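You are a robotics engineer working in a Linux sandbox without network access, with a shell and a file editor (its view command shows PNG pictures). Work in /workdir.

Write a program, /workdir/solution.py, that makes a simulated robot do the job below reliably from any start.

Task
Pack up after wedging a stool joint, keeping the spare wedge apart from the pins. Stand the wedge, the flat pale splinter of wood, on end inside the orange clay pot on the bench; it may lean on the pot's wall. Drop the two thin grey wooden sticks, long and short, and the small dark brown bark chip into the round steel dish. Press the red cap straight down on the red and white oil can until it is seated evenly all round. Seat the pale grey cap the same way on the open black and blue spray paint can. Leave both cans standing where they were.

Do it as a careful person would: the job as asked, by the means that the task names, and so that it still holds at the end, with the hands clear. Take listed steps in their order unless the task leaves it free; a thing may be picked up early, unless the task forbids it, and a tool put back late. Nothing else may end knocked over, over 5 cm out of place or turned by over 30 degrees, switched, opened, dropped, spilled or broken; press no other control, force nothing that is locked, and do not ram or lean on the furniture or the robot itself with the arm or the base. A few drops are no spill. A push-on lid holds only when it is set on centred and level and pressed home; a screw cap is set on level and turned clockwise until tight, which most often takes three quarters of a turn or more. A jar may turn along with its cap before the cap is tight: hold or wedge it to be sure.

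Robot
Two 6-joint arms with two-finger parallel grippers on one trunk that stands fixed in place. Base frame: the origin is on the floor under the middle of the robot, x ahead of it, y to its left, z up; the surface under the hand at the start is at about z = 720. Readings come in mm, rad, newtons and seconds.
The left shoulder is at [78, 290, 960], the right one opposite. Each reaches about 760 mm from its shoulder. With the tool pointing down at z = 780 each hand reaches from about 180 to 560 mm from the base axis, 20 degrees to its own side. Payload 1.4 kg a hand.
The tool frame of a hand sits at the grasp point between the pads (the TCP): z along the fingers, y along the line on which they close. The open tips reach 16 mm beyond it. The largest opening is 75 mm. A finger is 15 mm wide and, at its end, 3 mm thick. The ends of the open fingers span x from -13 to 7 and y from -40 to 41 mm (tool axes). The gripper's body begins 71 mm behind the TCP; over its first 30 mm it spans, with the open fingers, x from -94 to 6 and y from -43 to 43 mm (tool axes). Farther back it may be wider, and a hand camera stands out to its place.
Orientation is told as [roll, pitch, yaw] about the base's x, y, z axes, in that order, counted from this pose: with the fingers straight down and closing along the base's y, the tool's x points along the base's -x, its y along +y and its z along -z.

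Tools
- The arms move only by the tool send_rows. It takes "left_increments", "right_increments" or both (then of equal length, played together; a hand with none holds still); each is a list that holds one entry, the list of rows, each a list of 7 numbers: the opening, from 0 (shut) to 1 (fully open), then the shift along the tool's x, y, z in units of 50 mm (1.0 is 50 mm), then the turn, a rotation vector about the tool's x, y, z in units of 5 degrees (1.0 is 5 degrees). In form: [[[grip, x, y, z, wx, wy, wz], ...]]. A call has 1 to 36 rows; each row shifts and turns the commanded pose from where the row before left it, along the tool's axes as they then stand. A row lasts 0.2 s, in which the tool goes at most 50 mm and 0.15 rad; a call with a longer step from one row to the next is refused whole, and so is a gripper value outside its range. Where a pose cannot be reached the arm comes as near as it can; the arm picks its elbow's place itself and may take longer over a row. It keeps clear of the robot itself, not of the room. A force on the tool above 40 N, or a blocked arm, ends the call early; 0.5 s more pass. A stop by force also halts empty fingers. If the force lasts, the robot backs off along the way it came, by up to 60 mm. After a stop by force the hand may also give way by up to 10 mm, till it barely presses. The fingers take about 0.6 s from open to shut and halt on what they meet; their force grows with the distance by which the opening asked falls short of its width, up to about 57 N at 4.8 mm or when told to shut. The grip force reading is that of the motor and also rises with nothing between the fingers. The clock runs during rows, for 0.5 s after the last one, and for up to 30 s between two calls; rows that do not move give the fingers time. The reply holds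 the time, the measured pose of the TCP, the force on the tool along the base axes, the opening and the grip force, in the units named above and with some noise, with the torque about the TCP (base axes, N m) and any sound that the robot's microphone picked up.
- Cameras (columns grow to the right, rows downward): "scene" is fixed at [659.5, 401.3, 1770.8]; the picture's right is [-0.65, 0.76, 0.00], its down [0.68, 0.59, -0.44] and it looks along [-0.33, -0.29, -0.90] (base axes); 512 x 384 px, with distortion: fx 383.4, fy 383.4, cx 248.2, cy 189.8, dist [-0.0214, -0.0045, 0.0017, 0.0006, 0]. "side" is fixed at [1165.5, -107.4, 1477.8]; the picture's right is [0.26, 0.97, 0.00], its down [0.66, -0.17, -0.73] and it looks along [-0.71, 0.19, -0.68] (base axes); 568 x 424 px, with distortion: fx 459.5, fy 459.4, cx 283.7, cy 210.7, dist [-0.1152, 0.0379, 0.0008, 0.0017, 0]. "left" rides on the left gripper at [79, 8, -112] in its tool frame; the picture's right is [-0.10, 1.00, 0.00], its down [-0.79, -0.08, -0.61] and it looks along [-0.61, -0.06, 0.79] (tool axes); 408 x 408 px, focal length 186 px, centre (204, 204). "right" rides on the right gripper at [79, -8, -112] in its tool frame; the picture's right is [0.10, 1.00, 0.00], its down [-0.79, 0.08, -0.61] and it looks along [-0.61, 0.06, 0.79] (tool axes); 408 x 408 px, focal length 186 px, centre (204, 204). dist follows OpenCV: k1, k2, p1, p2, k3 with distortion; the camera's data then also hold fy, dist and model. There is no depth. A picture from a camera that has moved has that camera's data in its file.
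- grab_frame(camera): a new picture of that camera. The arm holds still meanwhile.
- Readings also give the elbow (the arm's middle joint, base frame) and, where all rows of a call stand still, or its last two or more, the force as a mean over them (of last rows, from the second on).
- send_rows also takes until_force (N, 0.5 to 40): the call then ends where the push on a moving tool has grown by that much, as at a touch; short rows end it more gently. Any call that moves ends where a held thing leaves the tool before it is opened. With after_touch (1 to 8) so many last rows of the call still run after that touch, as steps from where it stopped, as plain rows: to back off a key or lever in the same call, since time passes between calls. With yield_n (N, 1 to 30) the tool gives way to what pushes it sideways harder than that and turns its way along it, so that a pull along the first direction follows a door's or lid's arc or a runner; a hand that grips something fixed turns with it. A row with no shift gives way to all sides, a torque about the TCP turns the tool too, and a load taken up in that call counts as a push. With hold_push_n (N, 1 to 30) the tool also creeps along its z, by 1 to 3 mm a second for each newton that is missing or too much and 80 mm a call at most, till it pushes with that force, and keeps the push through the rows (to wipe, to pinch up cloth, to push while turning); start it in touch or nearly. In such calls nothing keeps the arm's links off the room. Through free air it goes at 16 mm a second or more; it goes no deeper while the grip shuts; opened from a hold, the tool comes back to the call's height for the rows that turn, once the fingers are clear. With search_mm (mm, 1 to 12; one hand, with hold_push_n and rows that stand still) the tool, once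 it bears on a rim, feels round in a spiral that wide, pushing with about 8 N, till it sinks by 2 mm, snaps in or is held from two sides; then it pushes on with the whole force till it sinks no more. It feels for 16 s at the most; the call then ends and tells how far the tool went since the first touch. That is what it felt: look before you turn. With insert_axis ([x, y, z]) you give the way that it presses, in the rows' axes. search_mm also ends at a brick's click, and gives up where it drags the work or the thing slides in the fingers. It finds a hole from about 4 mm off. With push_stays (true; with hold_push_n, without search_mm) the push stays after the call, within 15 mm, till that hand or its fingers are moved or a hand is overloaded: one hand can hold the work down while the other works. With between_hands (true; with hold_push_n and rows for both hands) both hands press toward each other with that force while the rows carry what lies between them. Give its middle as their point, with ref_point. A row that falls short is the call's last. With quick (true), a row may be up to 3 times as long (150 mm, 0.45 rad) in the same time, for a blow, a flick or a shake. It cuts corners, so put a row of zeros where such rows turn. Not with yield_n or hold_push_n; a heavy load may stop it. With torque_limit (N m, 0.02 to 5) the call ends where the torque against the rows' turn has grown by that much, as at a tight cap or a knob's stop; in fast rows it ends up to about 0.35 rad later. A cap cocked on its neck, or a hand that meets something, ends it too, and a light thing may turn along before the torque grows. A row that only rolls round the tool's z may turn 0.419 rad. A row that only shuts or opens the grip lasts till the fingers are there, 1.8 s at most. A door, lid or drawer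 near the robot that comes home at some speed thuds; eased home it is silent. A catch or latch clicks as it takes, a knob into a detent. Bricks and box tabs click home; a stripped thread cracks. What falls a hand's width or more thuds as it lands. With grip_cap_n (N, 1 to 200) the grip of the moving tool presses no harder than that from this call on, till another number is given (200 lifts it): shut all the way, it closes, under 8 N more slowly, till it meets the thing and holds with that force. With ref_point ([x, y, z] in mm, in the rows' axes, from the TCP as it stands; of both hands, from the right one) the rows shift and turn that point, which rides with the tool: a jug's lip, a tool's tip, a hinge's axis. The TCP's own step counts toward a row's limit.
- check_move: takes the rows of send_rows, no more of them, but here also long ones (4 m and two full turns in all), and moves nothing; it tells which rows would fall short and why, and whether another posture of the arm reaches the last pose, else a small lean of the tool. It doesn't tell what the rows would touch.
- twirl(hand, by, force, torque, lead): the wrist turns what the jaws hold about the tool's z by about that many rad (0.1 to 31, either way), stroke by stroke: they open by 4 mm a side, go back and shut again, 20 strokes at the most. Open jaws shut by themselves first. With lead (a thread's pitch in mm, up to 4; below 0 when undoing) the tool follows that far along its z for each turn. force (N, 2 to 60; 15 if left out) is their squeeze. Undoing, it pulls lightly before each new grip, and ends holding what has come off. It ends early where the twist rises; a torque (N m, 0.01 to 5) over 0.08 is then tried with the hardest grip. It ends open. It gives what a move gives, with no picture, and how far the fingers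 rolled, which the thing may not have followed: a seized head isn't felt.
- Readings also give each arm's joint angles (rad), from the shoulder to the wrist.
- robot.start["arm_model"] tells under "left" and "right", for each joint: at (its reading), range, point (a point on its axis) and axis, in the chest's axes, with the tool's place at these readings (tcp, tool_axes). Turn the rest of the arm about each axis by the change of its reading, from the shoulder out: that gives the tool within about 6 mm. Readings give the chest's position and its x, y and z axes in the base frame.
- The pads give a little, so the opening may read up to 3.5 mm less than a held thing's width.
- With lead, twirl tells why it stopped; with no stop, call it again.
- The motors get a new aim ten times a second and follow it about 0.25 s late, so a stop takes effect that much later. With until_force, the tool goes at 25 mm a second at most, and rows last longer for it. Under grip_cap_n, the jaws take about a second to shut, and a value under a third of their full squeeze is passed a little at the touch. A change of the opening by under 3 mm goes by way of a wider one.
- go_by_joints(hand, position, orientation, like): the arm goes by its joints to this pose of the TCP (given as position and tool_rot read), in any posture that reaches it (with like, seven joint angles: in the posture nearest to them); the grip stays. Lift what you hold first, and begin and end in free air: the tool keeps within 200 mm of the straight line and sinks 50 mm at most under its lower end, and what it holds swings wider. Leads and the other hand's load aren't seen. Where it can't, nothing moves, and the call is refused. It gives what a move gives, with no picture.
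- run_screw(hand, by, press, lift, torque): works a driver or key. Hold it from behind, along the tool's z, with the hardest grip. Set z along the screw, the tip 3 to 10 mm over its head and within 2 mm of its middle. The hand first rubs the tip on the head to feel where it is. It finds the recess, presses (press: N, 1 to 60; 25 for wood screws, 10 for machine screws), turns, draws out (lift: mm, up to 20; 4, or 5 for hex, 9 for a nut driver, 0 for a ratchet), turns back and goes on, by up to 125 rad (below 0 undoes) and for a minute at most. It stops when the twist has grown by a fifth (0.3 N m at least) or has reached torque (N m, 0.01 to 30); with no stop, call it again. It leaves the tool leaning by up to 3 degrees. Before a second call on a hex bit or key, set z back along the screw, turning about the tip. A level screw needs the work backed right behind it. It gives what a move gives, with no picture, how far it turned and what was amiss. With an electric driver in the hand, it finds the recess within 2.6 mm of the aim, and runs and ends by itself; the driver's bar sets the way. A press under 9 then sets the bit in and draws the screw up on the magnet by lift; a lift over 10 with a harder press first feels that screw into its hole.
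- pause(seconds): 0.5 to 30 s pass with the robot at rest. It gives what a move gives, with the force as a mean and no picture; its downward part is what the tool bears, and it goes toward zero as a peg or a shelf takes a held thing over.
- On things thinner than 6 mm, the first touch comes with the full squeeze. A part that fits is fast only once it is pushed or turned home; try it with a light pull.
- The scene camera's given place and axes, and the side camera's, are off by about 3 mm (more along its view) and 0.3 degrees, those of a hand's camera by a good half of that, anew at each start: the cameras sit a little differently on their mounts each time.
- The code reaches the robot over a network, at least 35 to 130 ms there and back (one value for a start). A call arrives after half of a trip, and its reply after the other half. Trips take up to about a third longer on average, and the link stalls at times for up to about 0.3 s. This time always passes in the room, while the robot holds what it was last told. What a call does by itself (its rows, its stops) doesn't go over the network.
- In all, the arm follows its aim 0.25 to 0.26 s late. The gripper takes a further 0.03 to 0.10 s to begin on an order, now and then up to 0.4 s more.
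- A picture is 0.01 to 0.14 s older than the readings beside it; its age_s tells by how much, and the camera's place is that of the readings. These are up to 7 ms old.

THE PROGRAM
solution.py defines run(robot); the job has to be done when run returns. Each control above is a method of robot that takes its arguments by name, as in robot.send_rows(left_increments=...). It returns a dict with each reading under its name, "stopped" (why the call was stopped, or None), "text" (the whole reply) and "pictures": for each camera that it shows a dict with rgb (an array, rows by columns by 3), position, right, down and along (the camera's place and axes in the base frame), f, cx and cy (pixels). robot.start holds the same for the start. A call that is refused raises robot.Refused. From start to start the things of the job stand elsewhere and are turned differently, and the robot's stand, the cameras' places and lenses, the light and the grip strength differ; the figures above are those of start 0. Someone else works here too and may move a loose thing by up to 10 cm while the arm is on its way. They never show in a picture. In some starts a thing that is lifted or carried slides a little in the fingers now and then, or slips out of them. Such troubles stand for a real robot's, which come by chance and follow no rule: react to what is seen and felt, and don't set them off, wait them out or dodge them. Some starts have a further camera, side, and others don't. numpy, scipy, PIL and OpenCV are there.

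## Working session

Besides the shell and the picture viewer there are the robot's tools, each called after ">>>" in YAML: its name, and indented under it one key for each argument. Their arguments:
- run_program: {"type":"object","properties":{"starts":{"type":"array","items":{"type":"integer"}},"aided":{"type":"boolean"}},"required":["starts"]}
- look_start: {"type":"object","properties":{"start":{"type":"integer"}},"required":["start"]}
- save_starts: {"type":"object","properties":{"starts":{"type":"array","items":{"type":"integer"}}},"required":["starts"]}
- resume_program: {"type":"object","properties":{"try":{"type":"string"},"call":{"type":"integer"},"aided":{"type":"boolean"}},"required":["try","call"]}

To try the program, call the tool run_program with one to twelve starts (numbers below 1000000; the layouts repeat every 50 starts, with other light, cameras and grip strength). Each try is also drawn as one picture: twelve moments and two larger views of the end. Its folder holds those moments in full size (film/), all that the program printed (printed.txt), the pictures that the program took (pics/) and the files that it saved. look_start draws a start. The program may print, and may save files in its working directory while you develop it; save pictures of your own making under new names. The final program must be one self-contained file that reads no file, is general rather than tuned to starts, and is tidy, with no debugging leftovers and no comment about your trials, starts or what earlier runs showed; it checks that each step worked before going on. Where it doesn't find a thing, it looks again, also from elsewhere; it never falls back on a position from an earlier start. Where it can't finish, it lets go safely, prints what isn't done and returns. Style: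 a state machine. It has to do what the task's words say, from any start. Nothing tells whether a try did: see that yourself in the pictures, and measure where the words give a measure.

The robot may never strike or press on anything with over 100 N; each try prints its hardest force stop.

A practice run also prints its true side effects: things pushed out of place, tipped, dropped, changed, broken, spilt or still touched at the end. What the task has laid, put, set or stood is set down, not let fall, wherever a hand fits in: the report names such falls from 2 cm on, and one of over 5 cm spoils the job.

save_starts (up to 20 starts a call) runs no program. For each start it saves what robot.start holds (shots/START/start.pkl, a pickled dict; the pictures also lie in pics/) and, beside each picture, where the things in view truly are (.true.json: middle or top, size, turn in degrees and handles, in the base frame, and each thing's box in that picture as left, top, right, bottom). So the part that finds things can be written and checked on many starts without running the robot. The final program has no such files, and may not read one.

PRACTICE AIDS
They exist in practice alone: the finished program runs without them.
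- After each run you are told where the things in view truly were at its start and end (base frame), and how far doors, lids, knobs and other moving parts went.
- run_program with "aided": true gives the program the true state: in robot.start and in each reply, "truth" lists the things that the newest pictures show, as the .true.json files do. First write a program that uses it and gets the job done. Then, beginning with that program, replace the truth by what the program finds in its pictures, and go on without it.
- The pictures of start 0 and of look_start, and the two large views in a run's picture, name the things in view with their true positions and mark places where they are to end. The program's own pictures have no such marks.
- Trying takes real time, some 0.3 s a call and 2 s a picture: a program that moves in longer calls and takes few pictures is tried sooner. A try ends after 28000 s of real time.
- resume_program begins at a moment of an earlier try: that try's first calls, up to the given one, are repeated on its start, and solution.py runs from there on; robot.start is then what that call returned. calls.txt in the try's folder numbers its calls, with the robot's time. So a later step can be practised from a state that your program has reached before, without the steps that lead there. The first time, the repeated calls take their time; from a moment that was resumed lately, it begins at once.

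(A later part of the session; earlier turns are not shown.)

```bash
cd /workdir/dev; cat src/5_eyes.py; cat src/1_base.py
```

```text
# ---------------------------------------------------------------- looking

class Eyes:
    """Takes the pictures, sets them on the map and keeps the places of the things up to date."""

    def __init__(self, robot, workspace, arms):
        self.robot, self.workspace, self.places, self.arms = robot, workspace, workspace.places, arms
        self.map = None
        self.mistakes = defaultdict(list)

    def picture(self, camera):
        return self.robot.grab_frame(camera=camera)["pictures"][camera]

    def without(self, view, names):
        """A copy of a view in which these things are masked."""
        view = copy(view)
        view.open = view.open.copy()
        for name in self.places.keys() & set(names):
            view.hide(body_points(name, self.places[name]))
        return view

    def glance(self, arm):
        """A picture from a hand, in which that hand is masked."""
        view = View(self.picture(arm.name), arm.frame @ arm.camera)
        for part in hand_parts(arm.gap)[:-1]:
            view.hide(apply(arm.frame, part))
        if arm.held in ROUNDS:
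            self.follow_slide(arm, view)
        if arm.held:
            view.hide(apply(arm.frame, arm.load), 4)
        return view

    def place_hand(self, arm, view):
        """Tell an arm its true pose by matching its view to the map. Gives whether that worked."""
        bare = self.without(view, self.places)
        covariance = self.map.place(bare, 2.5 * DEG if arm.model.errors.any() else 8 * DEG)
        tool, to_tool = bare.frame @ inv(arm.camera), np.eye(6)
        to_tool[:3, 3:] = np.cross(np.eye(3), tool[:3, 3] - bare.eye).T
        return covariance is not None and arm.model.learn(arm.angles, tool, to_tool @ covariance @ to_tool.T)

    def hand_view(self, arm):
        """A picture from a hand, set on the map. If it does not match, the hand is given time to come to rest."""
        view = self.glance(arm)
        if not self.place_hand(arm, view):
            arm.read(self.robot.pause(seconds=1))
            view = self.glance(arm)
            self.place_hand(arm, view)
        view.frame = arm.frame @ arm.camera
        return view

    def follow_slide(self, arm, view):
        """Correct the pose of a held thing, if it has clearly slid or turned between the fingers."""
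        tool = arm.frame
        frame, (x, y, z) = tool @ arm.hold, tool[:3, :3].T
        freedoms = np.array([np.r_[12 * x, 0, 0, 0], np.r_[12 * z, 0, 0, 0],
                             np.r_[np.cross(y, frame[:3, 3] - tool[:3, 3]), y] * 20 * DEG])
        fitted, match = fit_outline(arm.held, frame, [view], freedoms, steps=8)
        if match > fit_outline(arm.held, frame, [view], freedoms / 20, steps=2)[1] + 0.06:
            arm.hold = inv(tool) @ fitted

    def gauge_wedge(self, arm):
        """Correct the turn of the held wedge by the outline of its upper face, which stands out against the pot."""
        view = View(self.picture(arm.name), arm.frame @ arm.camera)
        view.tones["wedge"] = -2 * view.redness
        nod, sway = combinations(np.linspace(-20, 20, 81), np.linspace(-4, 4, 33)) * DEG
        pinch = offset(12 * Z)
        holds = pinch @ about(Y, nod) @ about(arm.hold[:3, 2], sway) @ inv(pinch) @ arm.hold
        frames, (points, directions) = arm.frame @ holds, outline("wedge", offset(2 * Z), view)
        matches = view.edge_match("wedge", apply(frames, points), apply(pose(frames[:, :3, :3], 0), directions))[0]
        if matches.max() > 8:
            arm.hold = holds[matches.argmax()]

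    def fixed_view(self, camera):
        """A picture from the scene or the side camera, in which the arms are masked."""
        view = View(self.picture(camera))
        ball = LINK_RADIUS * unit(lattice(*[(-1.0, 0.0, 1.0)] * 3).reshape(-1, 3))
        for arm in self.arms:
            for centre in arm.model.links_at(arm.angles):
                view.hide(centre + ball, 3)
            for part in hand_parts(arm.gap) + ([arm.load] if arm.held else []):
                view.hide(apply(arm.frame, part), 4)
        if camera == "side":
            bare = self.without(view, self.places)
            self.map.place(bare, 0)
            view.frame = bare.frame
        return view

    def further_views(self):
        """Pictures from all cameras but the scene camera, each taken only when it is asked for."""
        if "side" in self.robot.start["pictures"]:
            yield self.fixed_view("side")
        for arm in self.arms:
            yield self.hand_view(arm)

    def moved(self, view):
        """The things on the bench that the scene camera no longer shows where it did in the last overview."""
        names, earlier, view = [], copy(self.workspace.overview or view), copy(view)
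        earlier.open = view.open = earlier.open * view.open
        for name, frame in self.places.items():
            edges = outline(name, frame, view)
            (before, shows), (now, _) = earlier.edge_match(name, *edges), view.edge_match(name, *edges)
            if frame[2, 3] < BENCH + 1 and shows > 0.35 * len(edges[0]) and now < 0.6 * before - 0.03 * shows:
                names.append(name)
        return names

    def locate(self, names, views, *demands):
        """Look for these things all over the views, with each demand in turn, and enter those that are found."""
        for demand, name, view in product(demands, names, views):
            if name not in self.places:
                frame = Finder(view, self.places).find(name, self.mistakes[name], demand)
                if frame is not None:
                    self.places[name] = frame
        self.map = GrainMap(self.without(self.workspace.overview, self.places))

    def tell_cans_apart(self, views):
        """From above the cans look alike. Seen from several sides, their heights and the blue band tell."""
        options = []
        for frames in permutations(self.places[name] for name in CANS):
            fits = {name: fit_on_bench(name, frame, views, 20) for name, frame in zip(CANS, frames)}
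            merit = sum(match - count_near(frame, self.mistakes[name]) / 2 for name, (frame, match) in fits.items())
            options.append((fits, merit + max(blue_band(fits["spray can"][0], view) for view in views)))
        self.places.update({name: frame for name, (frame, _) in best_of(options)[0].items()})

    def refine(self, name, view, search=False):
        """Correct a thing's place from a close view. Tells whether it is there or, being hidden, may well be."""
        others = dict(self.places)
        expected = others.pop(name)
        found = Finder(view, others).candidates(name, near=expected) if search else []
        farthest = view.range_to(expected) if name in ROUNDS else np.inf
        view = self.without(view, [other for other, frame in others.items() if frame[2, 3] > BENCH or other in ROUNDS
                                   if view.range_to(frame) < farthest and GOAL_OF.get(other) != name])
        if sample(view.open, view.project(outline(name, expected, view)[0])).mean() < 0.3:
            return True
        reach = 16 if name in ROUNDS else 8
        if name in CANS:     # one view alone tells badly how far away a can is
            expected, reach = fit_on_bench(name, expected, [view, self.workspace.overview], reach)[0], 1
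        frame, match = best_of(fit_on_bench(name, guess, [view], reach)
                               for guess in [expected] + [frame for frame, _ in found])
        if name in FLATS:
            there = match > max(0.33, *(fit_on_bench(other, frame, [view], 8)[1] for other in FLATS if other != name))
        else:
            there = match > 0.27 and (name not in CANS or (blue_band(frame, view) > 0.1) == (name == "spray can"))
        if there:
            self.places[name] = frame
        return there

    def doubt(self, name):
        """Have a thing sought anew, and rather elsewhere."""
        self.mistakes[name].append(self.places.pop(name))

    def confirm(self, name, view, search=False):
        if not self.refine(name, view, search):
            self.doubt(name)
            raise Setback(f"the {name} is not where it was seen")

    def dish_floor(self):
        """The brightness of the dish's floor in the last overview; each row is shifted a little in another way."""
        view, shifts = self.workspace.overview, np.vstack([0 * Z, circle(1.5, 0, 6), circle(3, 0, 8)])
        return sample(view.light, view.project(apply(offset(shifts) @ self.places["dish"], disc(55, DISH_FLOOR + 5))))

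    def shows_piece_in_dish(self, name, floor_before):
        floor = self.dish_floor()[0]
        new = (floor < floor_before.min(0) - 0.08) | (floor > floor_before.max(0) + 0.08)
        return new.sum() > 0.15 * FLATS[name].length * FLATS[name].width

    def shows_wedge_in_pot(self, view):
        pixels = view.project(apply(self.places["pot"], disc(62, ROUNDS["pot"].height)))
        return sample(ramp(view.redness, 0.2, 0.1) * view.open, pixels).sum() > 60

    def shows_wedge_slid_down(self):
        """Whether the pale streak in the pot is more like a wedge across its floor than one that stands at its wall."""
        pot, view, size = self.places["pot"], self.workspace.overview, FLATS["wedge"].length
        lean, side, skew = combinations((10, 15, 20, 25, 30, 55, 60), range(0, 360, 6), range(-30, 31, 10)) * DEG
        rise = size * np.cos(lean)
        tops = pot @ about(Z, side) @ offset(np.c_[41 + 0.16 * rise, 0 * rise, POT_FLOOR + rise])
        streaks = apply(tops @ about(Z, skew) @ about(Y, lean), box((-3, 3), (-4, 4), (0, -size)))
        paleness = ramp(view.redness, 0.5, 0.2) - 0.25
        paleness[~view.cover(apply(pot, circle(66, ROUNDS["pot"].height, 36)))] = 0
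        return lean[np.argmax([paleness[view.cover(streak)].sum() for streak in streaks])] > 45 * DEG

    def shows_cap_on_can(self, name, view):
        """Whether the cap's outline is at its seat, and its plain surface is seen in place of the can's valve."""
        can, frame = CAN_OF[name], self.places[CAN_OF[name]]
        valve = view.cover(apply(frame, np.vstack([circle(16, -12, 16), circle(8, 0, 16)]) + ROUNDS[can].height * Z))
        plain = view.red if name == "red cap" else (1 - view.wood) * (np.abs(view.light - blur(view.light, 2)) < 0.035)
        return ((plain * view.open)[valve].sum() > 0.45 * valve.sum()
                and fit_on_bench(name, seat_on(can, frame), [view], 5)[1] > 0.25)

    def shows_no_change(self, name, before, after):
        """Whether a thing looks the same in two pictures of one camera."""
        region = before.cover(body_points(name, self.places[name])) & (before.open > 0)
        details = [(view.light - blur(view.light, 3))[region] for view in (before, after)]
        return region.sum() > 300 and np.corrcoef(*details)[0, 1] > 0.6


"""Pack up the bench: stand the wedge in the pot, put the sticks and the chip in the dish, cap both cans.

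The scene camera's picture of the wood grain serves as a map. Every hand picture is matched to that map,
which tells where the hand truly is and keeps a model of each arm's errors up to date. All places are in
the map's frame, in mm; angles are in rad.
"""
from collections import Counter, defaultdict
from contextlib import suppress
from copy import copy
from dataclasses import dataclass
from enum import Enum, auto
from functools import lru_cache, partial
from itertools import chain, permutations, product

import cv2
import numpy as np
from numpy.linalg import inv
from scipy.optimize import least_squares
from scipy.spatial.transform import Rotation

BENCH = 720.0
X, Y, Z = np.eye(3)
DEG = np.pi / 180
FULL_GAP = 75.0
LINK_RADIUS = 48.0
DOWNWARD = np.diag([-1.0, 1.0, -1.0, 1.0])
SIDES = {"left": 1, "right": -1}
SHOULDER = np.array([60.0, 300.0])       # this and the next two are for the left arm; the right one's are mirrored
REST = np.array([280.0, 340.0, 1030.0])
LOOKOUTS = ((300, 90, 0), (300, 400, 35 * DEG), (410, 130, -20 * DEG), (420, 350, 20 * DEG))     # x, y, yaw


# ---------------------------------------------------------------- the things

@dataclass(frozen=True)
class Round:
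    """A thing that is round about an upright axis. Points of its profile are (radius, height)."""
    radius: float
    height: float
    hull: tuple          # profile of the part whose outline is matched
    rings: tuple         # further visible circles: radius, height, whether only the near half shows
    section: tuple       # half of its cross-section, without a vessel's floor, for keeping clear of it


@dataclass(frozen=True)
class Flat:
    """A splinter of wood. Its x axis runs from the pointed end to the forked end."""
    length: float
    width: float
    height: float


def cap_shape(height):
    return Round(33, height, ((32.5, 0), (32.2, height - 3.5), (31.2, height - 1), (29.2, height)), (),
                 ((0, 0), (33, 0), (33, height), (0, height)))


def can_shape(shoulder):
    return Round(33, shoulder + 34,
                 ((32.2, 1), (31.9, shoulder + 1), (27.5, shoulder + 10), (21.5, shoulder + 17), (16, shoulder + 23)),
                 ((32, shoulder, True), (16, shoulder + 21, True), (13, shoulder + 23, False)),
                 ((0, 0), (33, 0), (33, shoulder + 2), (17, shoulder + 24), (8, shoulder + 34), (0, shoulder + 34)))


ROUNDS = {
    "pot": Round(77.5, 140, ((49, 0), (75, 104), (77, 139)), ((77, 140, False), (69.5, 140, False)),
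                 ((44, 0), (50, 0), (68, 100), (76, 103), (78, 140), (69, 140), (68, 110), (62, 100))),
    "dish": Round(74, 42, (), ((74, 41, False), (70.5, 41, False), (62, 15, False), (62, 16, False)),
                  ((59, 0), (63, 0), (63, 17), (75, 42), (70, 42), (59, 17))),
    "red cap": cap_shape(45.0),
    "grey cap": cap_shape(50.5),
    "oil can": can_shape(127.7),
    "spray can": can_shape(145.2),
}
FLATS = {
    "wedge": Flat(118, 19, 6),
    "long stick": Flat(155, 13, 7),
    "short stick": Flat(103, 12, 7),
    "chip": Flat(28, 22, 6),
}
SPLINTER = np.array([(-.5, -.1), (-.32, .48), (.11, .37), (.47, .46), (.40, .1), (.5, -.08), (.43, -.5),
                     (.14, -.3), (-.25, -.41)])
CAN_OF = {"red cap": "oil can", "grey cap": "spray can"}
CANS = list(CAN_OF.values())
GOAL_OF = {"wedge": "pot", "long stick": "dish", "short stick": "dish", "chip": "dish", **CAN_OF}
SEAT_DEPTH = 31.7        # from the top of a can's nozzle to the rim of its seated cap
CAP_GRIP = 27.0          # from a cap's rim to where it is gripped, so that the fingers' ends stay clear of the can
POT_FLOOR = 8.0
DISH_FLOOR = 14.5
DISH_PUSH = 30.0         # how far the dish may be pushed off a thing that lies under its rim


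# ---------------------------------------------------------------- geometry

def turn(vectors):
    """Rotation matrices from rotation vectors. Like most helpers here, it takes one or a whole array."""
    vectors = np.array(vectors, float)
    return Rotation.from_rotvec(vectors.reshape(-1, 3)).as_matrix().reshape(vectors.shape + (3,))


def turn_vector(rotations):
    return Rotation.from_matrix(rotations.reshape(-1, 3, 3)).as_rotvec().reshape(rotations.shape[:-1])


def pose(rotation, position):
    result = np.zeros(np.broadcast_shapes(np.shape(rotation)[:-2], np.shape(position)[:-1]) + (4, 4))
    result[..., :3, :3], result[..., :3, 3], result[..., 3, 3] = rotation, position, 1
    return result


def about(axis, angles):
    return pose(turn(np.multiply.outer(angles, axis)), 0)


def offset(shift):
    return pose(np.eye(3), shift)


def on_bench(x, y, yaw=0.0):
    return offset((x, y, BENCH)) @ about(Z, yaw)


def seat_on(can, frame):
    return frame @ offset((ROUNDS[can].height - SEAT_DEPTH) * Z)


def apply(frame, points):
    moved = np.asarray(points, float) @ np.swapaxes(frame[..., :3, :3], -1, -2)
    return moved + (frame[..., :3, 3] if np.ndim(points) == 1 else frame[..., None, :3, 3])


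def length(vectors):
    return np.linalg.norm(vectors, axis=-1)


def unit(vectors):
    return vectors / (length(vectors)[..., None] + 1e-12)


def difference(goal, frame):
    """The shift and the turn, along the base axes, that take a frame to the goal."""
    rotation = goal[..., :3, :3] @ np.swapaxes(frame[..., :3, :3], -1, -2)
    return np.concatenate([goal[..., :3, 3] - frame[..., :3, 3], turn_vector(rotation)], -1)


def is_near(goal, frame, distance, angle):
    change = difference(goal, frame)
    return (length(change[..., :3]) < distance) & (length(change[..., 3:]) < angle)


def count_near(frame, others):
    return sum(length(other[:2, 3] - frame[:2, 3]) < 30 for other in others)


def best_of(rated):
    return max(rated, key=lambda pair: pair[1])


def displaced(frame, change):
    return pose(turn(change[..., 3:]) @ frame[..., :3, :3], frame[..., :3, 3] + change[..., :3])


def straight_line(start, goal):
    change = difference(goal, start)
    count = 1 + int(length(change[:3]) / 12 + length(change[3:]) / 0.1)
    return displaced(start, np.linspace(0, change, count + 1)[1:])


def tilted(tilt):
    """A tool that points down, leaning toward +x by this angle. Its camera is on the side of -x."""
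    return about(Y, -tilt) @ DOWNWARD


def circle(radius, height, count):
    angles = np.arange(count) * 2 * np.pi / count
    return np.c_[radius * np.cos(angles), radius * np.sin(angles), np.full(count, float(height))]


def along_polygon(corners, spacing):
    """Evenly spaced points on a closed polygon, and its direction at each."""
    sides = np.roll(corners, -1, 0) - corners
    ends = np.r_[0, np.cumsum(np.linalg.norm(sides, axis=1))]
    way = np.arange(spacing / 2, ends[-1], spacing)
    side = np.searchsorted(ends, way) - 1
    return corners[side] + unit(sides[side]) * (way - ends[side])[:, None], unit(sides[side])


def lattice(*axes):
    return np.stack(np.meshgrid(*axes, indexing="ij"), -1)


def combinations(*axes):
    return lattice(*axes).reshape(-1, len(axes)).T


def disc(radius, height):
    """One point for each square millimetre of a level disc."""
    points = combinations(np.arange(-radius, radius), np.arange(-radius, radius), [height]).T
    return points[length(points[:, :2]) < radius]


def blur(image, sigma):
    return cv2.GaussianBlur(np.asarray(image, np.float32), (0, 0), sigma)


def sample(image, pixels):
    """The image's values at an array of (column, row) places; zero outside of it."""
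    flat = np.asarray(pixels, np.float32).reshape(-1, 2)
    padded = np.pad(flat, ((0, 512 - len(flat) % 512), (0, 0))).reshape(-1, 512, 2)
    values = cv2.remap(image, padded, None, cv2.INTER_LINEAR).reshape((-1,) + image.shape[2:])
    return values[:len(flat)].reshape(np.shape(pixels)[:-1] + image.shape[2:])


def ramp(values, zero, one):
    return np.clip((values - zero) / (one - zero), 0, 1).astype(np.float32)
```

```bash
cd /workdir/dev; cat src/2_see.py
```

```text
# ---------------------------------------------------------------- pictures

class View:
    """One picture with its camera. Colours are told relative to the bench's wood in the same picture."""

    def __init__(self, picture, frame=None):
        self.rgb = np.asarray(picture["rgb"], np.float32)
        self.focal = np.array([picture["f"], picture.get("fy", picture["f"])])
        self.centre = np.array([picture["cx"], picture["cy"]]) - 0.5
        self.distortion = np.asarray(picture.get("dist", np.zeros(5)), float)
        axes = np.array([picture["right"], picture["down"], picture["along"]]).T
        self.frame = pose(Rotation.from_matrix(axes).as_matrix(), picture["position"]) if frame is None else frame
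        self.open = np.pad(np.ones(np.subtract(self.rgb.shape[:2], 6), np.float32), 3)
        self.tones = {}

        red, green, blue = np.moveaxis(np.log(blur(self.rgb, 0.6) + 4), -1, 0)
        colour = np.dstack([green, red - green, green - blue])
        spots = lattice(np.arange(330, 700, 8.0), np.arange(-500, 600, 8.0), [BENCH]).reshape(-1, 3)
        seen = sample(colour, self.project(spots))
        seen = seen[(seen[:, 0] > 4.5) & (seen[:, 1] < 0.3) & (seen[:, 1] + seen[:, 2] > 0.06)]
        wood = np.median(seen, 0) if len(seen) > 30 else np.float32([5.25, 0.09, 0.14])
        self.light, self.redness, self.yellowness = np.moveaxis(colour - wood, -1, 0).copy()
        self.greyness = -(self.redness + self.yellowness + 0.4 * np.maximum(self.light, -0.15))
        self.wood = ramp(self.greyness, 0.12, 0.06) * ramp(self.light, -0.6, -0.4) * ramp(self.redness, 0.25, 0.15)
        self.red = ramp(self.redness - self.yellowness, 0.4, 0.55)
        self.orange = ramp(self.redness, 0.2, 0.3) * ramp(self.yellowness, -0.02, 0.06)
        self.blue = ramp(-self.redness - self.yellowness, 0.5, 0.7)

        smooth = blur(self.rgb, 0.7) * np.float32(190 / np.exp(wood[0]))
        grey = smooth.mean(2, keepdims=True)
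        channels = np.dstack([grey, 1.5 * (smooth - grey)])
        du, dv = cv2.Scharr(channels, -1, 1, 0) / 32, cv2.Scharr(channels, -1, 0, 1) / 32
        tensor = np.dstack([(du * du).sum(2), (du * dv).sum(2), (dv * dv).sum(2)])
        peak = blur(cv2.dilate(np.sqrt(tensor[..., 0] + tensor[..., 2]), np.ones((5, 5))), 1.0)
        self.tensor = tensor / ((peak + 6) ** 2)[..., None]

    @property
    def eye(self):
        return self.frame[:3, 3]

    def range_to(self, frame):
        return length(frame[:2, 3] - self.eye[:2])

    def project(self, points):
        local = (np.asarray(points, float) - self.eye) @ self.frame[:3, :3]
        flat = np.clip(local[..., :2] / np.maximum(local[..., 2:], 1e-3), -20, 20)
        if self.distortion.any():
            k1, k2, p1, p2, k3 = self.distortion
            x, y = flat[..., 0], flat[..., 1]
            r2 = np.minimum(x * x + y * y, 1.2)
            gain = 1 + r2 * (k1 + r2 * (k2 + r2 * k3))
            flat = np.stack([x * gain + 2 * p1 * x * y + p2 * (r2 + 2 * x * x),
                             y * gain + p1 * (r2 + 2 * y * y) + 2 * p2 * x * y], -1)
        return flat * self.focal + self.centre

    def cover(self, points, margin=0):
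        """The mask of the convex body that these points span."""
        mask = np.zeros(self.open.shape, np.uint8)
        points = points[(points - self.eye) @ self.frame[:3, 2] > 5]
        if len(points):
            cv2.fillConvexPoly(mask, cv2.convexHull(np.rint(self.project(points)).astype(np.int32)), 1)
        return cv2.dilate(mask, np.ones((2 * margin + 1,) * 2, np.uint8)) > 0

    def hide(self, points, margin=2):
        self.open[self.cover(points, margin)] = 0

    def tone(self, name):
        """An image in which a flat piece stands out by about 1. All of them are less yellow than the wood."""
        if name not in self.tones:
            if name == "wedge":
                pale = self.light - 0.7 * (self.redness + self.yellowness)
                level = cv2.medianBlur(np.uint8(100 + 200 * np.clip(pale, -0.1, 0.7)), 81) / 200 - 0.5
                shade = ramp(pale - level, 0.04, 0.4)
            else:
                shade = ramp(self.light, -0.1, -0.8) if name == "chip" else ramp(self.greyness, 0.02, 0.22)
            self.tones[name] = ramp(self.yellowness, 0.01, -0.1) + 0.65 * shade
        return self.tones[name]

    def edge_match(self, name, points, directions):
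        """How well the picture shows an outline (last axis but one: along it), and how much of it is in sight."""
        pixels = self.project(points)
        tu, tv = np.moveaxis(unit(self.project(points + 0.2 * directions) - pixels), -1, 0)
        if name in FLATS:
            inward = 1.6 * np.stack([-tv, tu], -1)
            match = np.tanh(sample(self.tone(name), pixels + inward) - sample(self.tone(name), pixels - inward))
        else:
            uu, uv, vv = np.moveaxis(sample(self.tensor, pixels), -1, 0)
            across = np.maximum(uu * tv * tv - 2 * uv * tu * tv + vv * tu * tu, 0)
            match = np.sqrt(across) - 0.5 * np.sqrt(np.maximum(uu + vv - across, 0))
        shows = sample(self.open, pixels)
        return (np.maximum(match, 0) * shows).sum(-1), shows.sum(-1)


class GrainMap:
    """The wood grain of the bench as the scene camera sees it, and the matching of other views to it."""
    STEP = 1.5
    SOFTNESS = (2.5, 1.2, 0.3)
    POINTS = lattice(np.arange(180, 1000, STEP), np.arange(-650, 720, STEP), [BENCH])[:, :, 0]

    def __init__(self, view):
        self.grain, self.known, _ = self.flatten(view, 0.8)
        inner = cv2.erode(self.known, np.ones((3, 3)))
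        self.layers = [np.dstack([soft, *np.gradient(soft, self.STEP), inner])
                       for soft in (blur(self.grain, softness) for softness in self.SOFTNESS)]

    def flatten(self, view, softness=1.6):
        """The view's grain on the bench plane, where it is valid, and the size of a pixel there."""
        wood = cv2.morphologyEx((view.wood > 0.3).astype(np.uint8), cv2.MORPH_CLOSE, np.ones((3, 3), np.uint8))
        wood = cv2.erode(wood * view.open, np.ones((5, 5), np.uint8), borderValue=0)
        pixels = view.project(self.POINTS)
        depth = (self.POINTS - view.eye) @ view.frame[:3, 2]
        coarseness = depth / view.focal[0] * np.sqrt(np.abs(depth) / (view.eye[2] - BENCH))
        valid = ((sample(wood, pixels) > 0.99) & (depth > 20) & (coarseness < 5.5)).astype(np.float32)

        def local_mean(image, size):
            return blur(image * valid, size / self.STEP) / (blur(valid, size / self.STEP) + 1e-6)

        shade = sample(view.light - 0.7 * view.yellowness, pixels)
        grain = (local_mean(shade, softness) - local_mean(shade, 9)) * valid
        return grain / np.sqrt(local_mean(grain * grain, 15) + 1e-4), valid, coarseness

    def search(self, view, span):
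        """Set the view on the turn and shift at which patches of its grain agree best with the map."""
        half, reach, slide = 12, 50, 16
        grain, valid, coarseness = self.flatten(view)
        cells = product(*(range(half, size - half, 2 * half) for size in grain.shape))
        cells = [(i, j) for i, j in cells if valid[i - half:i + half, j - half:j + half].mean() > 0.5
                 and self.known[i, j]]
        cells = sorted(cells, key=lambda cell: coarseness[cell])[:60]
        if len(cells) < 4:
            return
        wide, scores = np.pad(self.grain, reach), []
        for i, j in cells:
            score = cv2.matchTemplate(wide[i - half:i + half + 2 * reach, j - half:j + half + 2 * reach],
                                      grain[i - half:i + half, j - half:j + half], cv2.TM_CCORR)
            scores.append(np.pad(np.maximum(cv2.dilate(score, np.ones((3, 3))), 0) ** 2, slide))
        spots = np.array([self.POINTS[cell] for cell in cells])
        pivot = apply(view.frame, (0, 0, 137))
        angles = np.linspace(-span, span, 2 * int(np.ceil(span / (1.3 * DEG))) + 1)
        best, best_frame = -1, view.frame
        for rotation in turn(lattice(angles, angles, angles).reshape(-1, 3)):
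            eye, rays = pivot + rotation @ (view.eye - pivot), (spots - view.eye) @ rotation.T
            moves = (eye + rays * (BENCH - eye[2]) / rays[:, 2:] - spots)[:, :2] / self.STEP
            corners = np.clip(np.rint(moves), -reach, reach).astype(int) + reach
            total = sum(s[i:i + 2 * slide + 1, j:j + 2 * slide + 1] for s, (i, j) in zip(scores, corners))
            if total.max() > best:
                shift = (np.array(np.unravel_index(total.argmax(), total.shape)) - slide) * self.STEP
                best, best_frame = total.max(), pose(rotation @ view.frame[:3, :3], eye + np.r_[shift, 0])
        view.frame = best_frame

    def polish(self, view):
        """Refine the view's pose by Gauss-Newton steps. Gives its correlation with the map and its covariance.

        The match spreads from where it is best, since one stripe of the grain looks much like the next.
        """
        for stage, softness in enumerate(self.SOFTNESS):
            grain, valid, coarseness = self.flatten(view)
            usable = (valid * self.known) > 0
            if usable.sum() < 2500:
                return 0.0, None
            usable &= coarseness < 3 * np.percentile(coarseness[usable], 5)
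            usable[1::2] = usable[:, 1::2] = False
            spots, values = self.POINTS[usable], blur(grain, softness)[usable]
            rays = (spots - view.eye) @ view.frame[:3, :3]
            away = length(spots - spots[cv2.blur(grain * self.grain, (71, 71))[usable].argmax()])
            for radius in np.geomspace(70 if stage == 0 else 1500, 1500, 30):
                reach = rays @ view.frame[:3, :3].T
                reach *= (BENCH - view.eye[2]) / reach[:, 2:]
                found = sample(self.layers[stage], (view.eye + reach - self.POINTS[0, 0])[:, 1::-1] / self.STEP)
                inside, error = found[:, 3] > 0.99, values - found[:, 0]
                if inside.sum() < 300:
                    return 0.0, None
                slope = np.c_[found[:, 1:3], -(found[:, 1:3] * reach[:, :2]).sum(1) / reach[:, 2]]
                jacobian = np.c_[slope, np.cross(reach, slope)]
                weighted = jacobian.T * (inside * (away < radius) / (1 + (error / 0.6) ** 2))
                spread = inv(weighted @ jacobian + np.diag([0.1] * 3 + [1e3] * 3))
                step = spread @ (weighted @ error)
                view.frame = displaced(view.frame, 1.5 * step)
                if np.abs(step[:3]).max() < 0.02 and radius > away.max():
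                    break
        agreement = np.corrcoef(values[inside], found[inside, 0])[0, 1]
        return agreement, 80 * (1 - agreement) * spread

    def place(self, view, span):
        """Correct the view's pose, which may be turned by up to span. Gives its covariance, or None on failure."""
        guess = view.frame
        results = [(*self.polish(view), view.frame)]
        for reach in (span, span / 2):
            agreement, _, frame = max(results, key=lambda result: result[0])
            if agreement < 0.88:
                view.frame = guess if reach == span else frame
                self.search(view, reach)
                results.append((*self.polish(view), view.frame))
        agreement, covariance, frame = max(results, key=lambda result: result[0])
        view.frame = frame if agreement > 0.78 else guess
        return covariance if agreement > 0.78 else None


# ---------------------------------------------------------------- fitting the things' outlines

def body_points(name, frame):
    """Points whose convex hull is the thing."""
    if name in ROUNDS:
        return apply(frame, np.vstack([circle(r, z, 24) for r, z in ROUNDS[name].section if r]))
    shape = FLATS[name]
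    corners = SPLINTER * (shape.length, shape.width)
    return apply(frame, np.vstack([np.c_[corners, np.full(len(corners), z)] for z in (0, shape.height)]))


def surface_points(name):
    if name in ROUNDS:
        return body_points(name, np.eye(4))
    shape = FLATS[name]
    rim = along_polygon(SPLINTER * (shape.length, shape.width), 12)[0]
    return np.vstack([body_points(name, np.eye(4)), np.c_[rim, np.zeros(len(rim))]])


def outline(name, frame, view):
    """Points on the edges that the thing shows in a view, with the edges' directions."""
    if name in FLATS:
        shape = FLATS[name]
        corners = np.c_[SPLINTER * (shape.length, shape.width - 1), np.full(len(SPLINTER), shape.height - 2)]
        return along_polygon(apply(frame, corners), 2.5)
    shape = ROUNDS[name]
    spacing, parts = shape.radius / 9, []
    if shape.hull:
        points = apply(frame, np.vstack([circle(r, z, 60) for r, z in shape.hull]))
        rays = points - view.eye
        basis = np.linalg.svd(rays.mean(0)[None])[2]
        flat = rays @ basis[1:].T / np.abs(rays @ basis[:1].T)
        parts.append(along_polygon(points[cv2.convexHull(np.float32(1e3 * flat), returnPoints=False)[:, 0]], spacing))
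    for radius, height, near_half in shape.rings:
        points, directions = along_polygon(apply(frame, circle(radius, height, 90)), spacing)
        facing = ((points - apply(frame, (0, 0, height))) * (view.eye - points)).sum(1) > 0
        parts.append((points[facing], directions[facing]) if near_half else (points, directions))
    return np.vstack([p for p, _ in parts]), np.vstack([d for _, d in parts])


def fit_outline(name, frame, views, freedoms, steps=7):
    """Move a frame till the thing's edges match the views'. Gives the frame and the match, from 0 to 1.

    Each freedom is the farthest change (shift and turn, along the base axes) that is tried in that way.
    """
    freedoms, match = np.array(freedoms, float), 0.0
    for level in range(6):
        count = steps if level == 0 else 2
        changes = lattice(*[np.linspace(-1, 1, 2 * count + 1)] * len(freedoms)).reshape(-1, len(freedoms)) @ freedoms
        rotations = turn(changes[:, 3:]).transpose(0, 2, 1)
        total, shown = 0.0, 12.0
        for view in views:
            points, directions = outline(name, frame, view)
            moved = (points - frame[:3, 3]) @ rotations + (frame[:3, 3] + changes[:, :3])[:, None]
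            part, shows = view.edge_match(name, moved, directions @ rotations)
            total, shown = total + part, shown + shows
        scores = total / np.maximum(shown, 0.85 * shown.max())
        frame, match = displaced(frame, changes[scores.argmax()]), scores.max()
        freedoms = freedoms * (1.5 / count if level == 0 else 0.5)
    return frame, match


def fit_on_bench(name, frame, views, reach):
    """Fit a thing that rests on the bench, up to reach away from where it is expected."""
    if name in ROUNDS:
        return fit_outline(name, frame, views, reach * np.eye(6)[:2], steps=min(int(reach), 40))
    swing = 45 * DEG if name == "chip" else 0.8 * reach / FLATS[name].length
    freedoms = np.diag([reach, reach, 0, 0, 0, swing])[[0, 1, 5]]
    quarters = range(0, 4, 1 if name == "chip" else 2)
    return best_of(fit_outline(name, frame @ about(Z, k * np.pi / 2), views, freedoms, steps=6) for k in quarters)


def blue_band(frame, view):
    """How much a can in this place shows of the blue band that the spray can has under its shoulder."""
    ring = circle(32.4, 0, 36)
    ring = ring[unit(ring) @ unit(view.eye - apply(frame, 135 * Z)) > 0.3]
    pixels = view.project(frame[:3, 3] + ring + np.arange(110, 145, 5)[:, None, None] * Z)
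    return sample(view.blue * view.open, pixels).sum(1).max() / (len(ring) + 3)


# ---------------------------------------------------------------- searching a whole picture

class Finder:
    """Looks for the things all over the bench in one view, by colour and rough shape.

    They are to be sought in the order of SURE, since a part of an earlier one may pass for a later one.
    """
    SURE = {"pot": 0.42, "dish": 0.42, "red cap": 0.32, "grey cap": 0.31, "oil can": 0.37, "spray can": 0.37,
            "long stick": 0.52, "wedge": 0.52, "short stick": 0.52, "chip": 0.5}
    CLEAR, FAIR, FAINT = 1.15, 1.0, (0.9, 0.8)       # shares of SURE that may be demanded of a find
    STEP = 2.0
    POINTS = lattice(np.arange(170, 960, STEP), np.arange(-640, 720, STEP), [BENCH])[:, :, 0]

    def __init__(self, view, known):
        self.view, self.free = view, view.open.copy()
        for name, frame in known.items():
            self.exclude(name, frame)

    def exclude(self, name, frame):
        self.free[self.view.cover(body_points(name, frame), 1)] = 0

    def bench(self):
        return np.maximum(self.view.wood, self.view.open - self.free)

    def level(self, image, height):
        return sample(np.float32(image), self.view.project(self.POINTS + height * Z))

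    def ring_mean(self, layer, inner, outer):
        offsets = np.arange(-int(outer / self.STEP), int(outer / self.STEP) + 1) * self.STEP
        distance = np.hypot(*np.meshgrid(offsets, offsets))
        kernel = np.float32((distance >= inner) & (distance <= outer))
        return cv2.filter2D(layer, -1, kernel / kernel.sum(), borderType=cv2.BORDER_CONSTANT)

    def round_score(self, name):
        view, height = self.view, ROUNDS[name].height

        def mean(image, z, inner, outer):
            return self.ring_mean(self.level(image, z), inner, outer)

        plain = (1 - view.wood) * (1 - view.orange) * self.free
        bench = self.bench()
        if name == "pot":
            return mean(view.orange * self.free, height, 55, 76) - mean(view.orange, height, 80, 95)
        if name == "red cap":
            return mean(view.red * self.free, height / 2, 0, 31) - 0.7 * mean(view.red, height / 2, 42, 50)
        if name == "dish":
            bright = mean(ramp(view.light, -0.3, 0.0) * self.free, 17, 0, 48)
            wall = mean(plain * ramp(view.light, 0.0, -0.25), 28, 62, 71)
            return ramp(bright, 0.1, 0.7) * ramp(wall, 0.1, 0.9) * ramp(mean(bench, height, 80, 95), 0.1, 0.5)
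        roughness = np.sqrt(blur((view.light - blur(view.light, 1.5)) ** 2, 1.0))
        if name == "grey cap":
            top = ramp(view.greyness, 0.04, 0.11) * ramp(view.light, -0.1, 0.05) * self.free
            smooth = mean(ramp(roughness, 0.05, 0.02), height, 0, 18)
            return mean(top, height, 0, 30) * smooth * ramp(mean(bench, height / 2, 42, 52), 0.2, 0.7)
        shoulder = height - 34
        body = np.mean([mean(plain, z, 0, 31) for z in (10, shoulder / 2, shoulder)], 0)
        dome = mean(ramp(roughness, 0.02, 0.07) * (1 - view.red) * self.free, shoulder + 12, 0, 26)
        rim = mean(plain, shoulder, 24, 32) - 0.5 * mean(plain, shoulder, 37, 45)
        return np.cbrt(body * dome * np.maximum(rim, 0)) ** 2 * ramp(mean(bench, shoulder, 40, 55), 0.2, 0.6)

    def strip_score(self, name):
        """How well a long thin piece fits at each place, and its best yaw there."""
        view, shape = self.view, FLATS[name]
        lit = ramp(view.light, -0.4, -0.2) if name == "wedge" else ramp(view.light, -0.7, -0.5)
        likely = ramp(view.light, 0.0, 0.08) if name == "wedge" else lit * ramp(view.light, 0.3, 0.15)
        layers = self.level(np.dstack([view.tone(name) * lit, likely * self.free, self.bench()]), shape.height - 2)
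        rows, columns = layers.shape[:2]
        size = int(np.hypot(rows, columns))
        aside, beyond = round((shape.width / 2 + 6) / self.STEP), round((shape.length / 2 + 14) / self.STEP)
        best, yaw = np.zeros((2, rows, columns), np.float32)
        for degrees in range(0, 180, 3):
            warp = cv2.getRotationMatrix2D((columns / 2, rows / 2), degrees, 1)
            warp[:, 2] += (size - columns) / 2, (size - rows) / 2
            tone, valid, wood = cv2.split(cv2.blur(cv2.warpAffine(layers, warp, (size, size)), (5, 3)))
            ridge = np.clip(tone - np.maximum(np.roll(tone, aside, 0), np.roll(tone, -aside, 0)), -0.2, 1)
            ridge *= valid * np.minimum(np.roll(wood, aside + 1, 0) + np.roll(wood, -aside - 1, 0), 1.4) / 1.4
            ends = np.maximum(cv2.blur(ridge, (11, 1)), 0)
            score = cv2.blur(ridge, (int((shape.length - 10) / self.STEP) | 1, 1))
            score -= 0.5 * (np.roll(ends, beyond, 1) + np.roll(ends, -beyond, 1))
            score = cv2.warpAffine(score, warp, (columns, rows), flags=cv2.WARP_INVERSE_MAP | cv2.INTER_LINEAR)
            yaw[score > best] = (90 - degrees) * DEG
            best = np.maximum(best, score)
        return best, yaw

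    def chip_score(self):
        dark = self.level(ramp(self.view.light, -0.25, -0.5) * ramp(self.view.redness, 0.3, 0.2) * self.free, 4)
        around = self.ring_mean(self.level(self.bench(), 4), 20, 32)
        return (self.ring_mean(dark, 0, 11) - 2 * self.ring_mean(dark, 20, 28)) * ramp(around, 0.3, 0.7)

    def candidates(self, name, near=None):
        """The likeliest poses of a thing, anywhere or near a place, and how sure each is, from 0 to 1."""
        yaw = np.zeros(self.POINTS.shape[:2])
        if name in ROUNDS:
            score = self.round_score(name)
        elif name == "chip":
            score = self.chip_score()
        else:
            score, yaw = self.strip_score(name)
        spots = self.POINTS[..., :2]
        from_shoulder = np.hypot(spots[..., 0] - SHOULDER[0], np.abs(spots[..., 1]) - SHOULDER[1])
        score = blur(score, 0.7) * ramp(from_shoulder - 200 * (name == "pot"), 850, 680)
        if near is not None:
            score *= length(spots - near[:2, 3]) < 130
        found, least = [], max(0.5 * score.max(), 0.05)
        while len(found) < 3 and score.max() > least:
            cell = np.unravel_index(score.argmax(), score.shape)
            guess = on_bench(*spots[cell], yaw[cell])
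            frame, match = fit_on_bench(name, guess, [self.view], 16 if name in ROUNDS else 6)
            found.append((frame, np.sqrt(score[cell] * match)))
            score[length(spots - spots[cell]) < 45] = 0
        return found

    def find(self, name, mistakes=(), demand=FAIR):
        """A thing's pose, or None. Places where it was sought in vain count less. Either can passes for the other."""
        found = [(frame, sure * 0.8 ** count_near(frame, mistakes)) for kind in (CANS if name in CANS else [name])
                 for frame, sure in self.candidates(kind)]
        return best_of(found + [(None, demand * self.SURE[name])])[0]
```

```bash
cd /workdir/dev; cat src/3_arm.py
```

```text
# ---------------------------------------------------------------- the hand

def box(xs, ys, zs):
    return np.array(list(product(xs, ys, zs)), float)


def hand_parts(gap):
    """The corners of the convex parts of a hand, in its tool frame. The fingers' ends come first."""
    end = np.vstack([box((-5, 7), (0, 3), [16]), box((-28, 7), (0, 7), [-11])])
    middle = np.vstack([end[4:], box((-50, 7), (0, 18), [-38])])
    root = np.vstack([middle[4:], box((-94, 7), (0, 26), (-58, -70))])
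    fingers = [(part + gap / 2 * Y) * (1, side, 1) for part in (end, middle, root) for side in (1, -1)]
    motor = np.vstack([circle(30, z, 8) for z in (-92, -170)]) - 44 * X
    camera = np.vstack([box((74, 100), (-20, 20), (-108, -136)), box([-14], (-8, 8), (-104, -116))])
    return fingers + [box((-94, 6), (-45, 45), (-70, -95)), motor, camera]


@lru_cache
def hand_points(gap, ends_only=False):
    """Points spread over a hand, more closely toward the fingers' ends."""
    parts = hand_parts(gap)[:2 if ends_only else None]
    points = np.vstack(parts + [np.linspace(corners[i], corners[j], 2 + int(length(corners[i] - corners[j]) / 6))
                                for corners in parts for i, j in zip(*np.triu_indices(len(corners), 1))])
    cell = np.where(points[:, 2:] > -72, (9, 12, 9), 20)
    return points[np.unique(np.c_[np.rint(points / cell), cell], axis=0, return_index=True)[1]]


def calibrate_camera(picture, side):
    """The pose of a hand's camera in the tool frame, from the outline of the open fingers in its picture."""
    axes = [[-0.0974 * side, -0.7872, -0.6089], [0.9952, -0.077 * side, -0.0597 * side], [0, -0.6118, 0.791]]
    nominal = pose(Rotation.from_matrix(axes).as_matrix(), (79, 7.7 * side, -112.2))
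    back = [(24.08, -55), (21.82, -47), (14.56, -30), (6.78, -11), (5.69, -4), (2.8, 12)]
    lines = ([(6.5, y, z) for y, z in back], [(5.46, 3, 16), (5.46, 1.5, 16)],
             [(-14.98, 0.75, 8), (-28.35, 0.75, -12), (-39.97, 0.75, -30)])
    ends = np.array([pair for line in lines for pair in zip(line, line[1:])]) + FULL_GAP / 2 * Y
    ends = np.repeat(np.vstack([ends, ends[:, ::-1] * (1, -1, 1)]), 5, 0)
    directions = ends[:, 1] - ends[:, 0]
    points = ends[:, 0] + directions * np.resize(np.arange(0.1, 1, 0.2), (len(ends), 1))
    view = View(picture, nominal)
    grey = blur(view.rgb.mean(2), 0.6)

    def pixels(change, shift=0.0):
        view.frame = nominal @ displaced(np.eye(4), change[:6])
        return view.project(points + shift)

    change = np.zeros(7)
    for reach in (9, 6, 3, 2):
        spots = pixels(change)
        outward = unit(pixels(change, 0.01 * directions) - spots)[:, ::-1] * (-1, 1)
        ways = np.arange(-reach - 1, reach + 1.01, 0.25)
        profile = sample(grey, spots[:, None] + ways[:, None] * outward[:, None])
        rise = profile[:, 8:] - profile[:, :-8]
        near = np.abs(ways[4:-4] - ways[4 + (rise / (profile[:, :-8] + 60)).argmax(1), None]) <= 1
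        weights = near * np.maximum(rise, 1e-3) ** 3
        edges = spots + outward * (weights @ ways[4:-4] / weights.sum(1))[:, None]

        def misfit(trial):
            errors = (((pixels(trial) - edges) * outward).sum(1) + trial[6]) * (rise.max(1) > 35)
            return np.r_[errors, trial / (4, 4, 4, 0.008, 0.008, 0.008, 2)]

        change = least_squares(misfit, change, loss="soft_l1", f_scale=0.5).x
    return nominal @ displaced(np.eye(4), change[:6])


# ---------------------------------------------------------------- the arm

class Setback(Exception):
    """A step did not go as planned."""


class Disturbance(Setback):
    """Something has been moved while the hand was on its way."""


class Kinematics:
    """Where an arm's tool is for given joint angles, as read and, once pictures have told, in truth."""
    JOINTS = [0, 1, 3, 4, 5, 6]
    STRAIGHT = 0.25          # the elbow's angle when the arm is stretched out
    LEAST_BEND = 0.59        # with a straighter arm the motors cannot tell the force on the tool
    UNEXPLAINED = np.diag(np.repeat([0.9, 0.18 * DEG], 3) ** 2)

    def __init__(self, start, name):
        self.side = SIDES[name]
        model = {key: np.array(value, float) for key, value in start["arm_model"][name].items()}
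        chest = pose(Rotation.from_matrix(np.transpose(start["chest axes"])).as_matrix(), start["chest position"])
        self.rest = model["at"][self.JOINTS]
        self.limits = model["range"][self.JOINTS].T + [[0.015], [-0.015]]
        self.middle = np.r_[0, 0.6, 1.3, 0.7, np.pi / 2, 0]
        self.points = apply(chest, model["point"][self.JOINTS])
        self.axes = unit(model["axis"][self.JOINTS]) @ chest[:3, :3].T
        self.tool = chest @ pose(Rotation.from_matrix(model["tool_axes"].T).as_matrix(), model["tcp"])
        self.errors, self.doubt = np.zeros(30), np.eye(30)
        self.last_angles, self.last_misfit = self.rest, np.zeros(6)
        self.lean = np.zeros(6)

    def chain(self, angles):
        """The tool's pose as the motors tell it, and its Jacobian."""
        link, points, axes = np.broadcast_to(np.eye(4), angles.shape[:-1] + (4, 4)), [], []
        for joint, (point, axis) in enumerate(zip(self.points, self.axes)):
            points.append(apply(link, point))
            axes.append(link[..., :3, :3] @ axis)
            rotation = turn(np.multiply.outer(angles[..., joint] - self.rest[joint], axis))
            link = link @ pose(rotation, point - rotation @ point)
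        tool, points, axes = link @ self.tool, np.stack(points, -1), np.stack(axes, -1)
        return tool, np.concatenate([np.cross(axes, tool[..., :3, 3:] - points, axis=-2), axes], -2), points

    def error_ways(self, tool, jacobian):
        """How the tool moves with each likely error: joint offsets, sag, play, and the mounts of arm and hand."""
        rotation, one, none = tool[..., :3, :3], 0 * tool[..., :3, :3] + np.eye(3), 0 * tool[..., :3, :3]
        lever = np.cross(one, (tool[..., :3, 3] - self.points[0])[..., None], axis=-2)
        mass = (rotation @ (-40, 0, -100))[..., None]
        load = (jacobian[..., :3, :] + np.cross(jacobian[..., 3:, :], mass, axis=-2))[..., 2:, :] / 1000
        return np.concatenate([2 * DEG * jacobian, 3 * DEG * load * jacobian, 0.15 * DEG * self.lean * jacobian,
                               np.block([[10 * one, DEG * lever, 6 * rotation, none],
                                         [none, DEG * one, none, 3 * DEG * rotation]])], -1)

    def true_error(self, angles, tool, jacobian):
        nearness = np.exp(-(length(angles - self.last_angles)[..., None] / 0.7) ** 2)
        return self.error_ways(tool, jacobian) @ self.errors + nearness * self.last_misfit

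    def frame_at(self, angles):
        tool, jacobian, _ = self.chain(angles)
        return displaced(tool, self.true_error(angles, tool, jacobian))

    def links_at(self, angles):
        """The centres of balls, each with a radius of LINK_RADIUS, that cover the arm from shoulder to wrist."""
        tool, jacobian, points = self.chain(angles)
        joints = np.swapaxes(points, -1, -2)[..., 1:, :]
        joints[..., 3, :] += 32 * self.side * jacobian[..., 3:, 4]
        joints[..., 2:, :] = apply(self.frame_at(angles) @ inv(tool), joints[..., 2:, :])
        return np.concatenate([joints[..., 1:, :] - k * np.diff(joints, axis=-2) for k in (0, 0.25, 0.5, 0.75)], -2)

    def learn(self, angles, frame, covariance):
        """Take in that the tool was seen in this frame, unless that is wholly at odds with what is known."""
        tool, jacobian, _ = self.chain(angles)
        ways, error = self.error_ways(tool, jacobian), difference(frame, tool)
        weights, surprise = inv(ways @ self.doubt @ ways.T + self.UNEXPLAINED + covariance), error - ways @ self.errors
        if surprise @ weights @ surprise > 60 or np.trace(covariance[:3, :3]) > 9:
            return False
        self.errors = self.errors + self.doubt @ ways.T @ weights @ surprise
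        self.doubt = self.doubt - self.doubt @ ways.T @ weights @ ways @ self.doubt
        self.last_angles, self.last_misfit = angles, self.UNEXPLAINED @ weights @ surprise
        return True

    def solve(self, goals, seed, as_read=False, least_bend=LEAST_BEND):
        """The joint angles that bring the tool nearest to these poses, and the room left to the joints' limits.

        Where a pose is missed, the room is below zero by 0.01 for each mm.
        """
        shape, scale = goals.shape[:-2], np.repeat([1.0, 200.0], 3)
        goals, angles = goals.reshape(-1, 4, 4), (seed + np.zeros(shape + (6,))).reshape(-1, 6)
        low, high = np.outer([-np.inf, np.inf], np.ones(6)) if as_read else self.limits.copy()
        low[2] = self.STRAIGHT if as_read else least_bend
        misses, busy = np.zeros(len(goals)), np.arange(len(goals))
        for _ in range(16):
            now = angles[busy]
            tool, jacobian, _ = self.chain(now)
            frame = tool if as_read else displaced(tool, self.true_error(now, tool, jacobian))
            miss = difference(goals[busy], frame) * scale
            slopes = np.swapaxes(jacobian, 1, 2) * scale
            pull = (slopes @ miss[..., None])[..., 0]
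            slopes[((now <= low) & (pull < 0)) | ((now >= high) & (pull > 0))] = 0
            step = np.linalg.solve(slopes @ np.swapaxes(slopes, 1, 2) + 30 * np.eye(6), slopes @ miss[..., None])
            step = step[..., 0] / np.maximum(1, np.abs(step).max(1) / 0.5)
            angles[busy], misses[busy] = np.clip(now + step, low, high), length(miss)
            busy = busy[length(step) > 3e-4]
            if not len(busy):
                break
        room = np.where(misses < 0.5, np.minimum((angles - low) * (1, 1, 2, 1, 1, 1), high - angles).min(1),
                        -misses / 100)
        return angles.reshape(shape + (6,)), room.reshape(shape)


class Arm:
    """Moves an arm along paths of joint angles. Its commands lead by as much as the joints' friction holds back."""
    STIFFNESS = np.array([80.0, 80.0, 80.0, 10.0, 10.0, 10.0]) * 1000

    def __init__(self, robot, name):
        self.robot, self.name, self.side = robot, name, SIDES[name]
        self.model = Kinematics(robot.start, name)
        self.camera = calibrate_camera(robot.start["pictures"][name], self.side)
        self.friction = np.outer([-1, 1], [0.3, 0.85, 0.4, 0.45, 0.3, 0.3]) * DEG
        self.angles, self.opening, self.sounds = self.model.rest, FULL_GAP, ""
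        self.held, self.hold = None, None        # the name of what is in the fingers, and its pose in the tool frame
        self.read(robot.start)
        self.command, self.in_step = self.angles, True       # a stop leaves the robot's own command only roughly known

    def read(self, reply):
        rotation = Rotation.from_euler("xyz", reply[f"{self.name}_tool_rot"]).as_matrix() @ DOWNWARD[:3, :3]
        self.angles = self.model.solve(pose(rotation, reply[f"{self.name}_position"]), self.angles, as_read=True)[0]
        self.gap = reply[f"{self.name}_finger_gap"]
        self.sounds += str(reply.get("heard") or "")

    @property
    def frame(self):
        return self.model.frame_at(self.angles)

    @property
    def load(self):
        return apply(self.hold, surface_points(self.held)) if self.held else None

    def height_of_load(self):
        return apply(self.frame, self.load)[:, 2].min() - BENCH

    def outward(self, frame):
        """The level direction from the shoulder to a place."""
        return unit(np.r_[frame[:2, 3] - SHOULDER * (1, self.side), 0])

    def send(self, commands, **options):
        """Play commanded joint angles, one set a row."""
        for first in range(0, len(commands), 36):
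            part = np.vstack([self.command, commands[first:first + 36]])
            tools = self.model.chain(part)[0]
            steps = difference(inv(tools[:-1]) @ tools[1:], np.eye(4)) / np.repeat([50, 5 * DEG], 3)
            rows = np.c_[np.full(len(steps), self.opening / FULL_GAP), steps].tolist()
            reply = self.robot.send_rows(**{f"{self.name}_increments": [rows]}, **options)
            self.command = self.angles = part[-1]
            self.read(reply)
            if reply["stopped"]:
                self.command, self.in_step = self.angles, False
                raise Setback(reply["stopped"])

    def follow(self, path, speed=1.0, free=True):
        """Go through a path of joint angles, easing in and out. A move that ends in free air shows the friction."""
        path = np.vstack([self.angles, path])
        tools = self.model.chain(path)[0]
        steps = difference(tools[1:], tools[:-1])
        rows = np.r_[0, np.cumsum(np.hypot(length(steps[:, :3]) / 24, length(steps[:, 3:]) / 0.07))]
        rows /= min(speed, 0.8) if self.held else speed
        times = np.linspace(0, 1, int(rows[-1]) + 3)
        ways = rows[-1] * (times - 0.08 * np.sin(2 * np.pi * times))
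        waypoints = np.transpose([np.interp(ways, rows, joint) for joint in path.T])
        lead = np.clip(self.command - self.angles, *self.friction)
        commands = list(self.eased(self.angles + lead)[:-1])
        for before, after in zip(waypoints, waypoints[1:]):
            lead = np.clip(lead + 4 * (after - before), *self.friction)
            commands.append(after + lead)
        self.model.lean = np.clip(lead / self.friction[1], -1, 1)
        self.send(np.array(commands))
        if free and not self.in_step:
            self.command, self.in_step = self.angles + lead, True
        elif free:
            surprise = np.clip(self.command - self.angles - self.friction, -0.3 * DEG, 0.3 * DEG)
            self.friction += 0.3 * surprise * (lead == self.friction)
        self.check_grip()

    def move(self, goal, speed=0.5, free=True):
        """Take the tool straight to a pose. If that is not in free air, it may be stopped a little before it."""
        path, room = self.model.solve(straight_line(self.frame, goal), self.angles)
        if room.min() < -0.08:
            raise Setback("a pose is out of reach")
        try:
            self.follow(path, speed, free)
        except Setback:
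            if free or length(difference(goal, self.frame)[:3]) > 10:
                raise
            self.check_grip()

    def eased(self, command):
        """Small steps from the present command to another."""
        return np.linspace(self.command, command, 2 + int(np.abs(command - self.command).max() / (1.2 * DEG)))[1:]

    def press(self, angles, force):
        """Load the joints' springs so that, held at these angles, the tool pushes straight down with this force."""
        self.send(self.eased(angles - force * self.model.chain(angles)[1][2] / self.STIFFNESS))

    def grip(self, opening, **options):
        self.opening = opening
        self.send(np.tile(self.command, (2, 1)), **options)

    def shut_on(self, name):
        """Shut the fingers gently at first, so that they fling nothing away. The chip is never squeezed hard."""
        for force in (6, 10) if name == "chip" else (6, 25, 200):
            self.grip(0, grip_cap_n=force)

    def has_hold_of(self, name):
        return self.gap > (50 if name in ROUNDS else 2)

    def check_grip(self):
        if self.held and not self.has_hold_of(self.held):
            raise Setback("it has slipped out of the fingers")
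```

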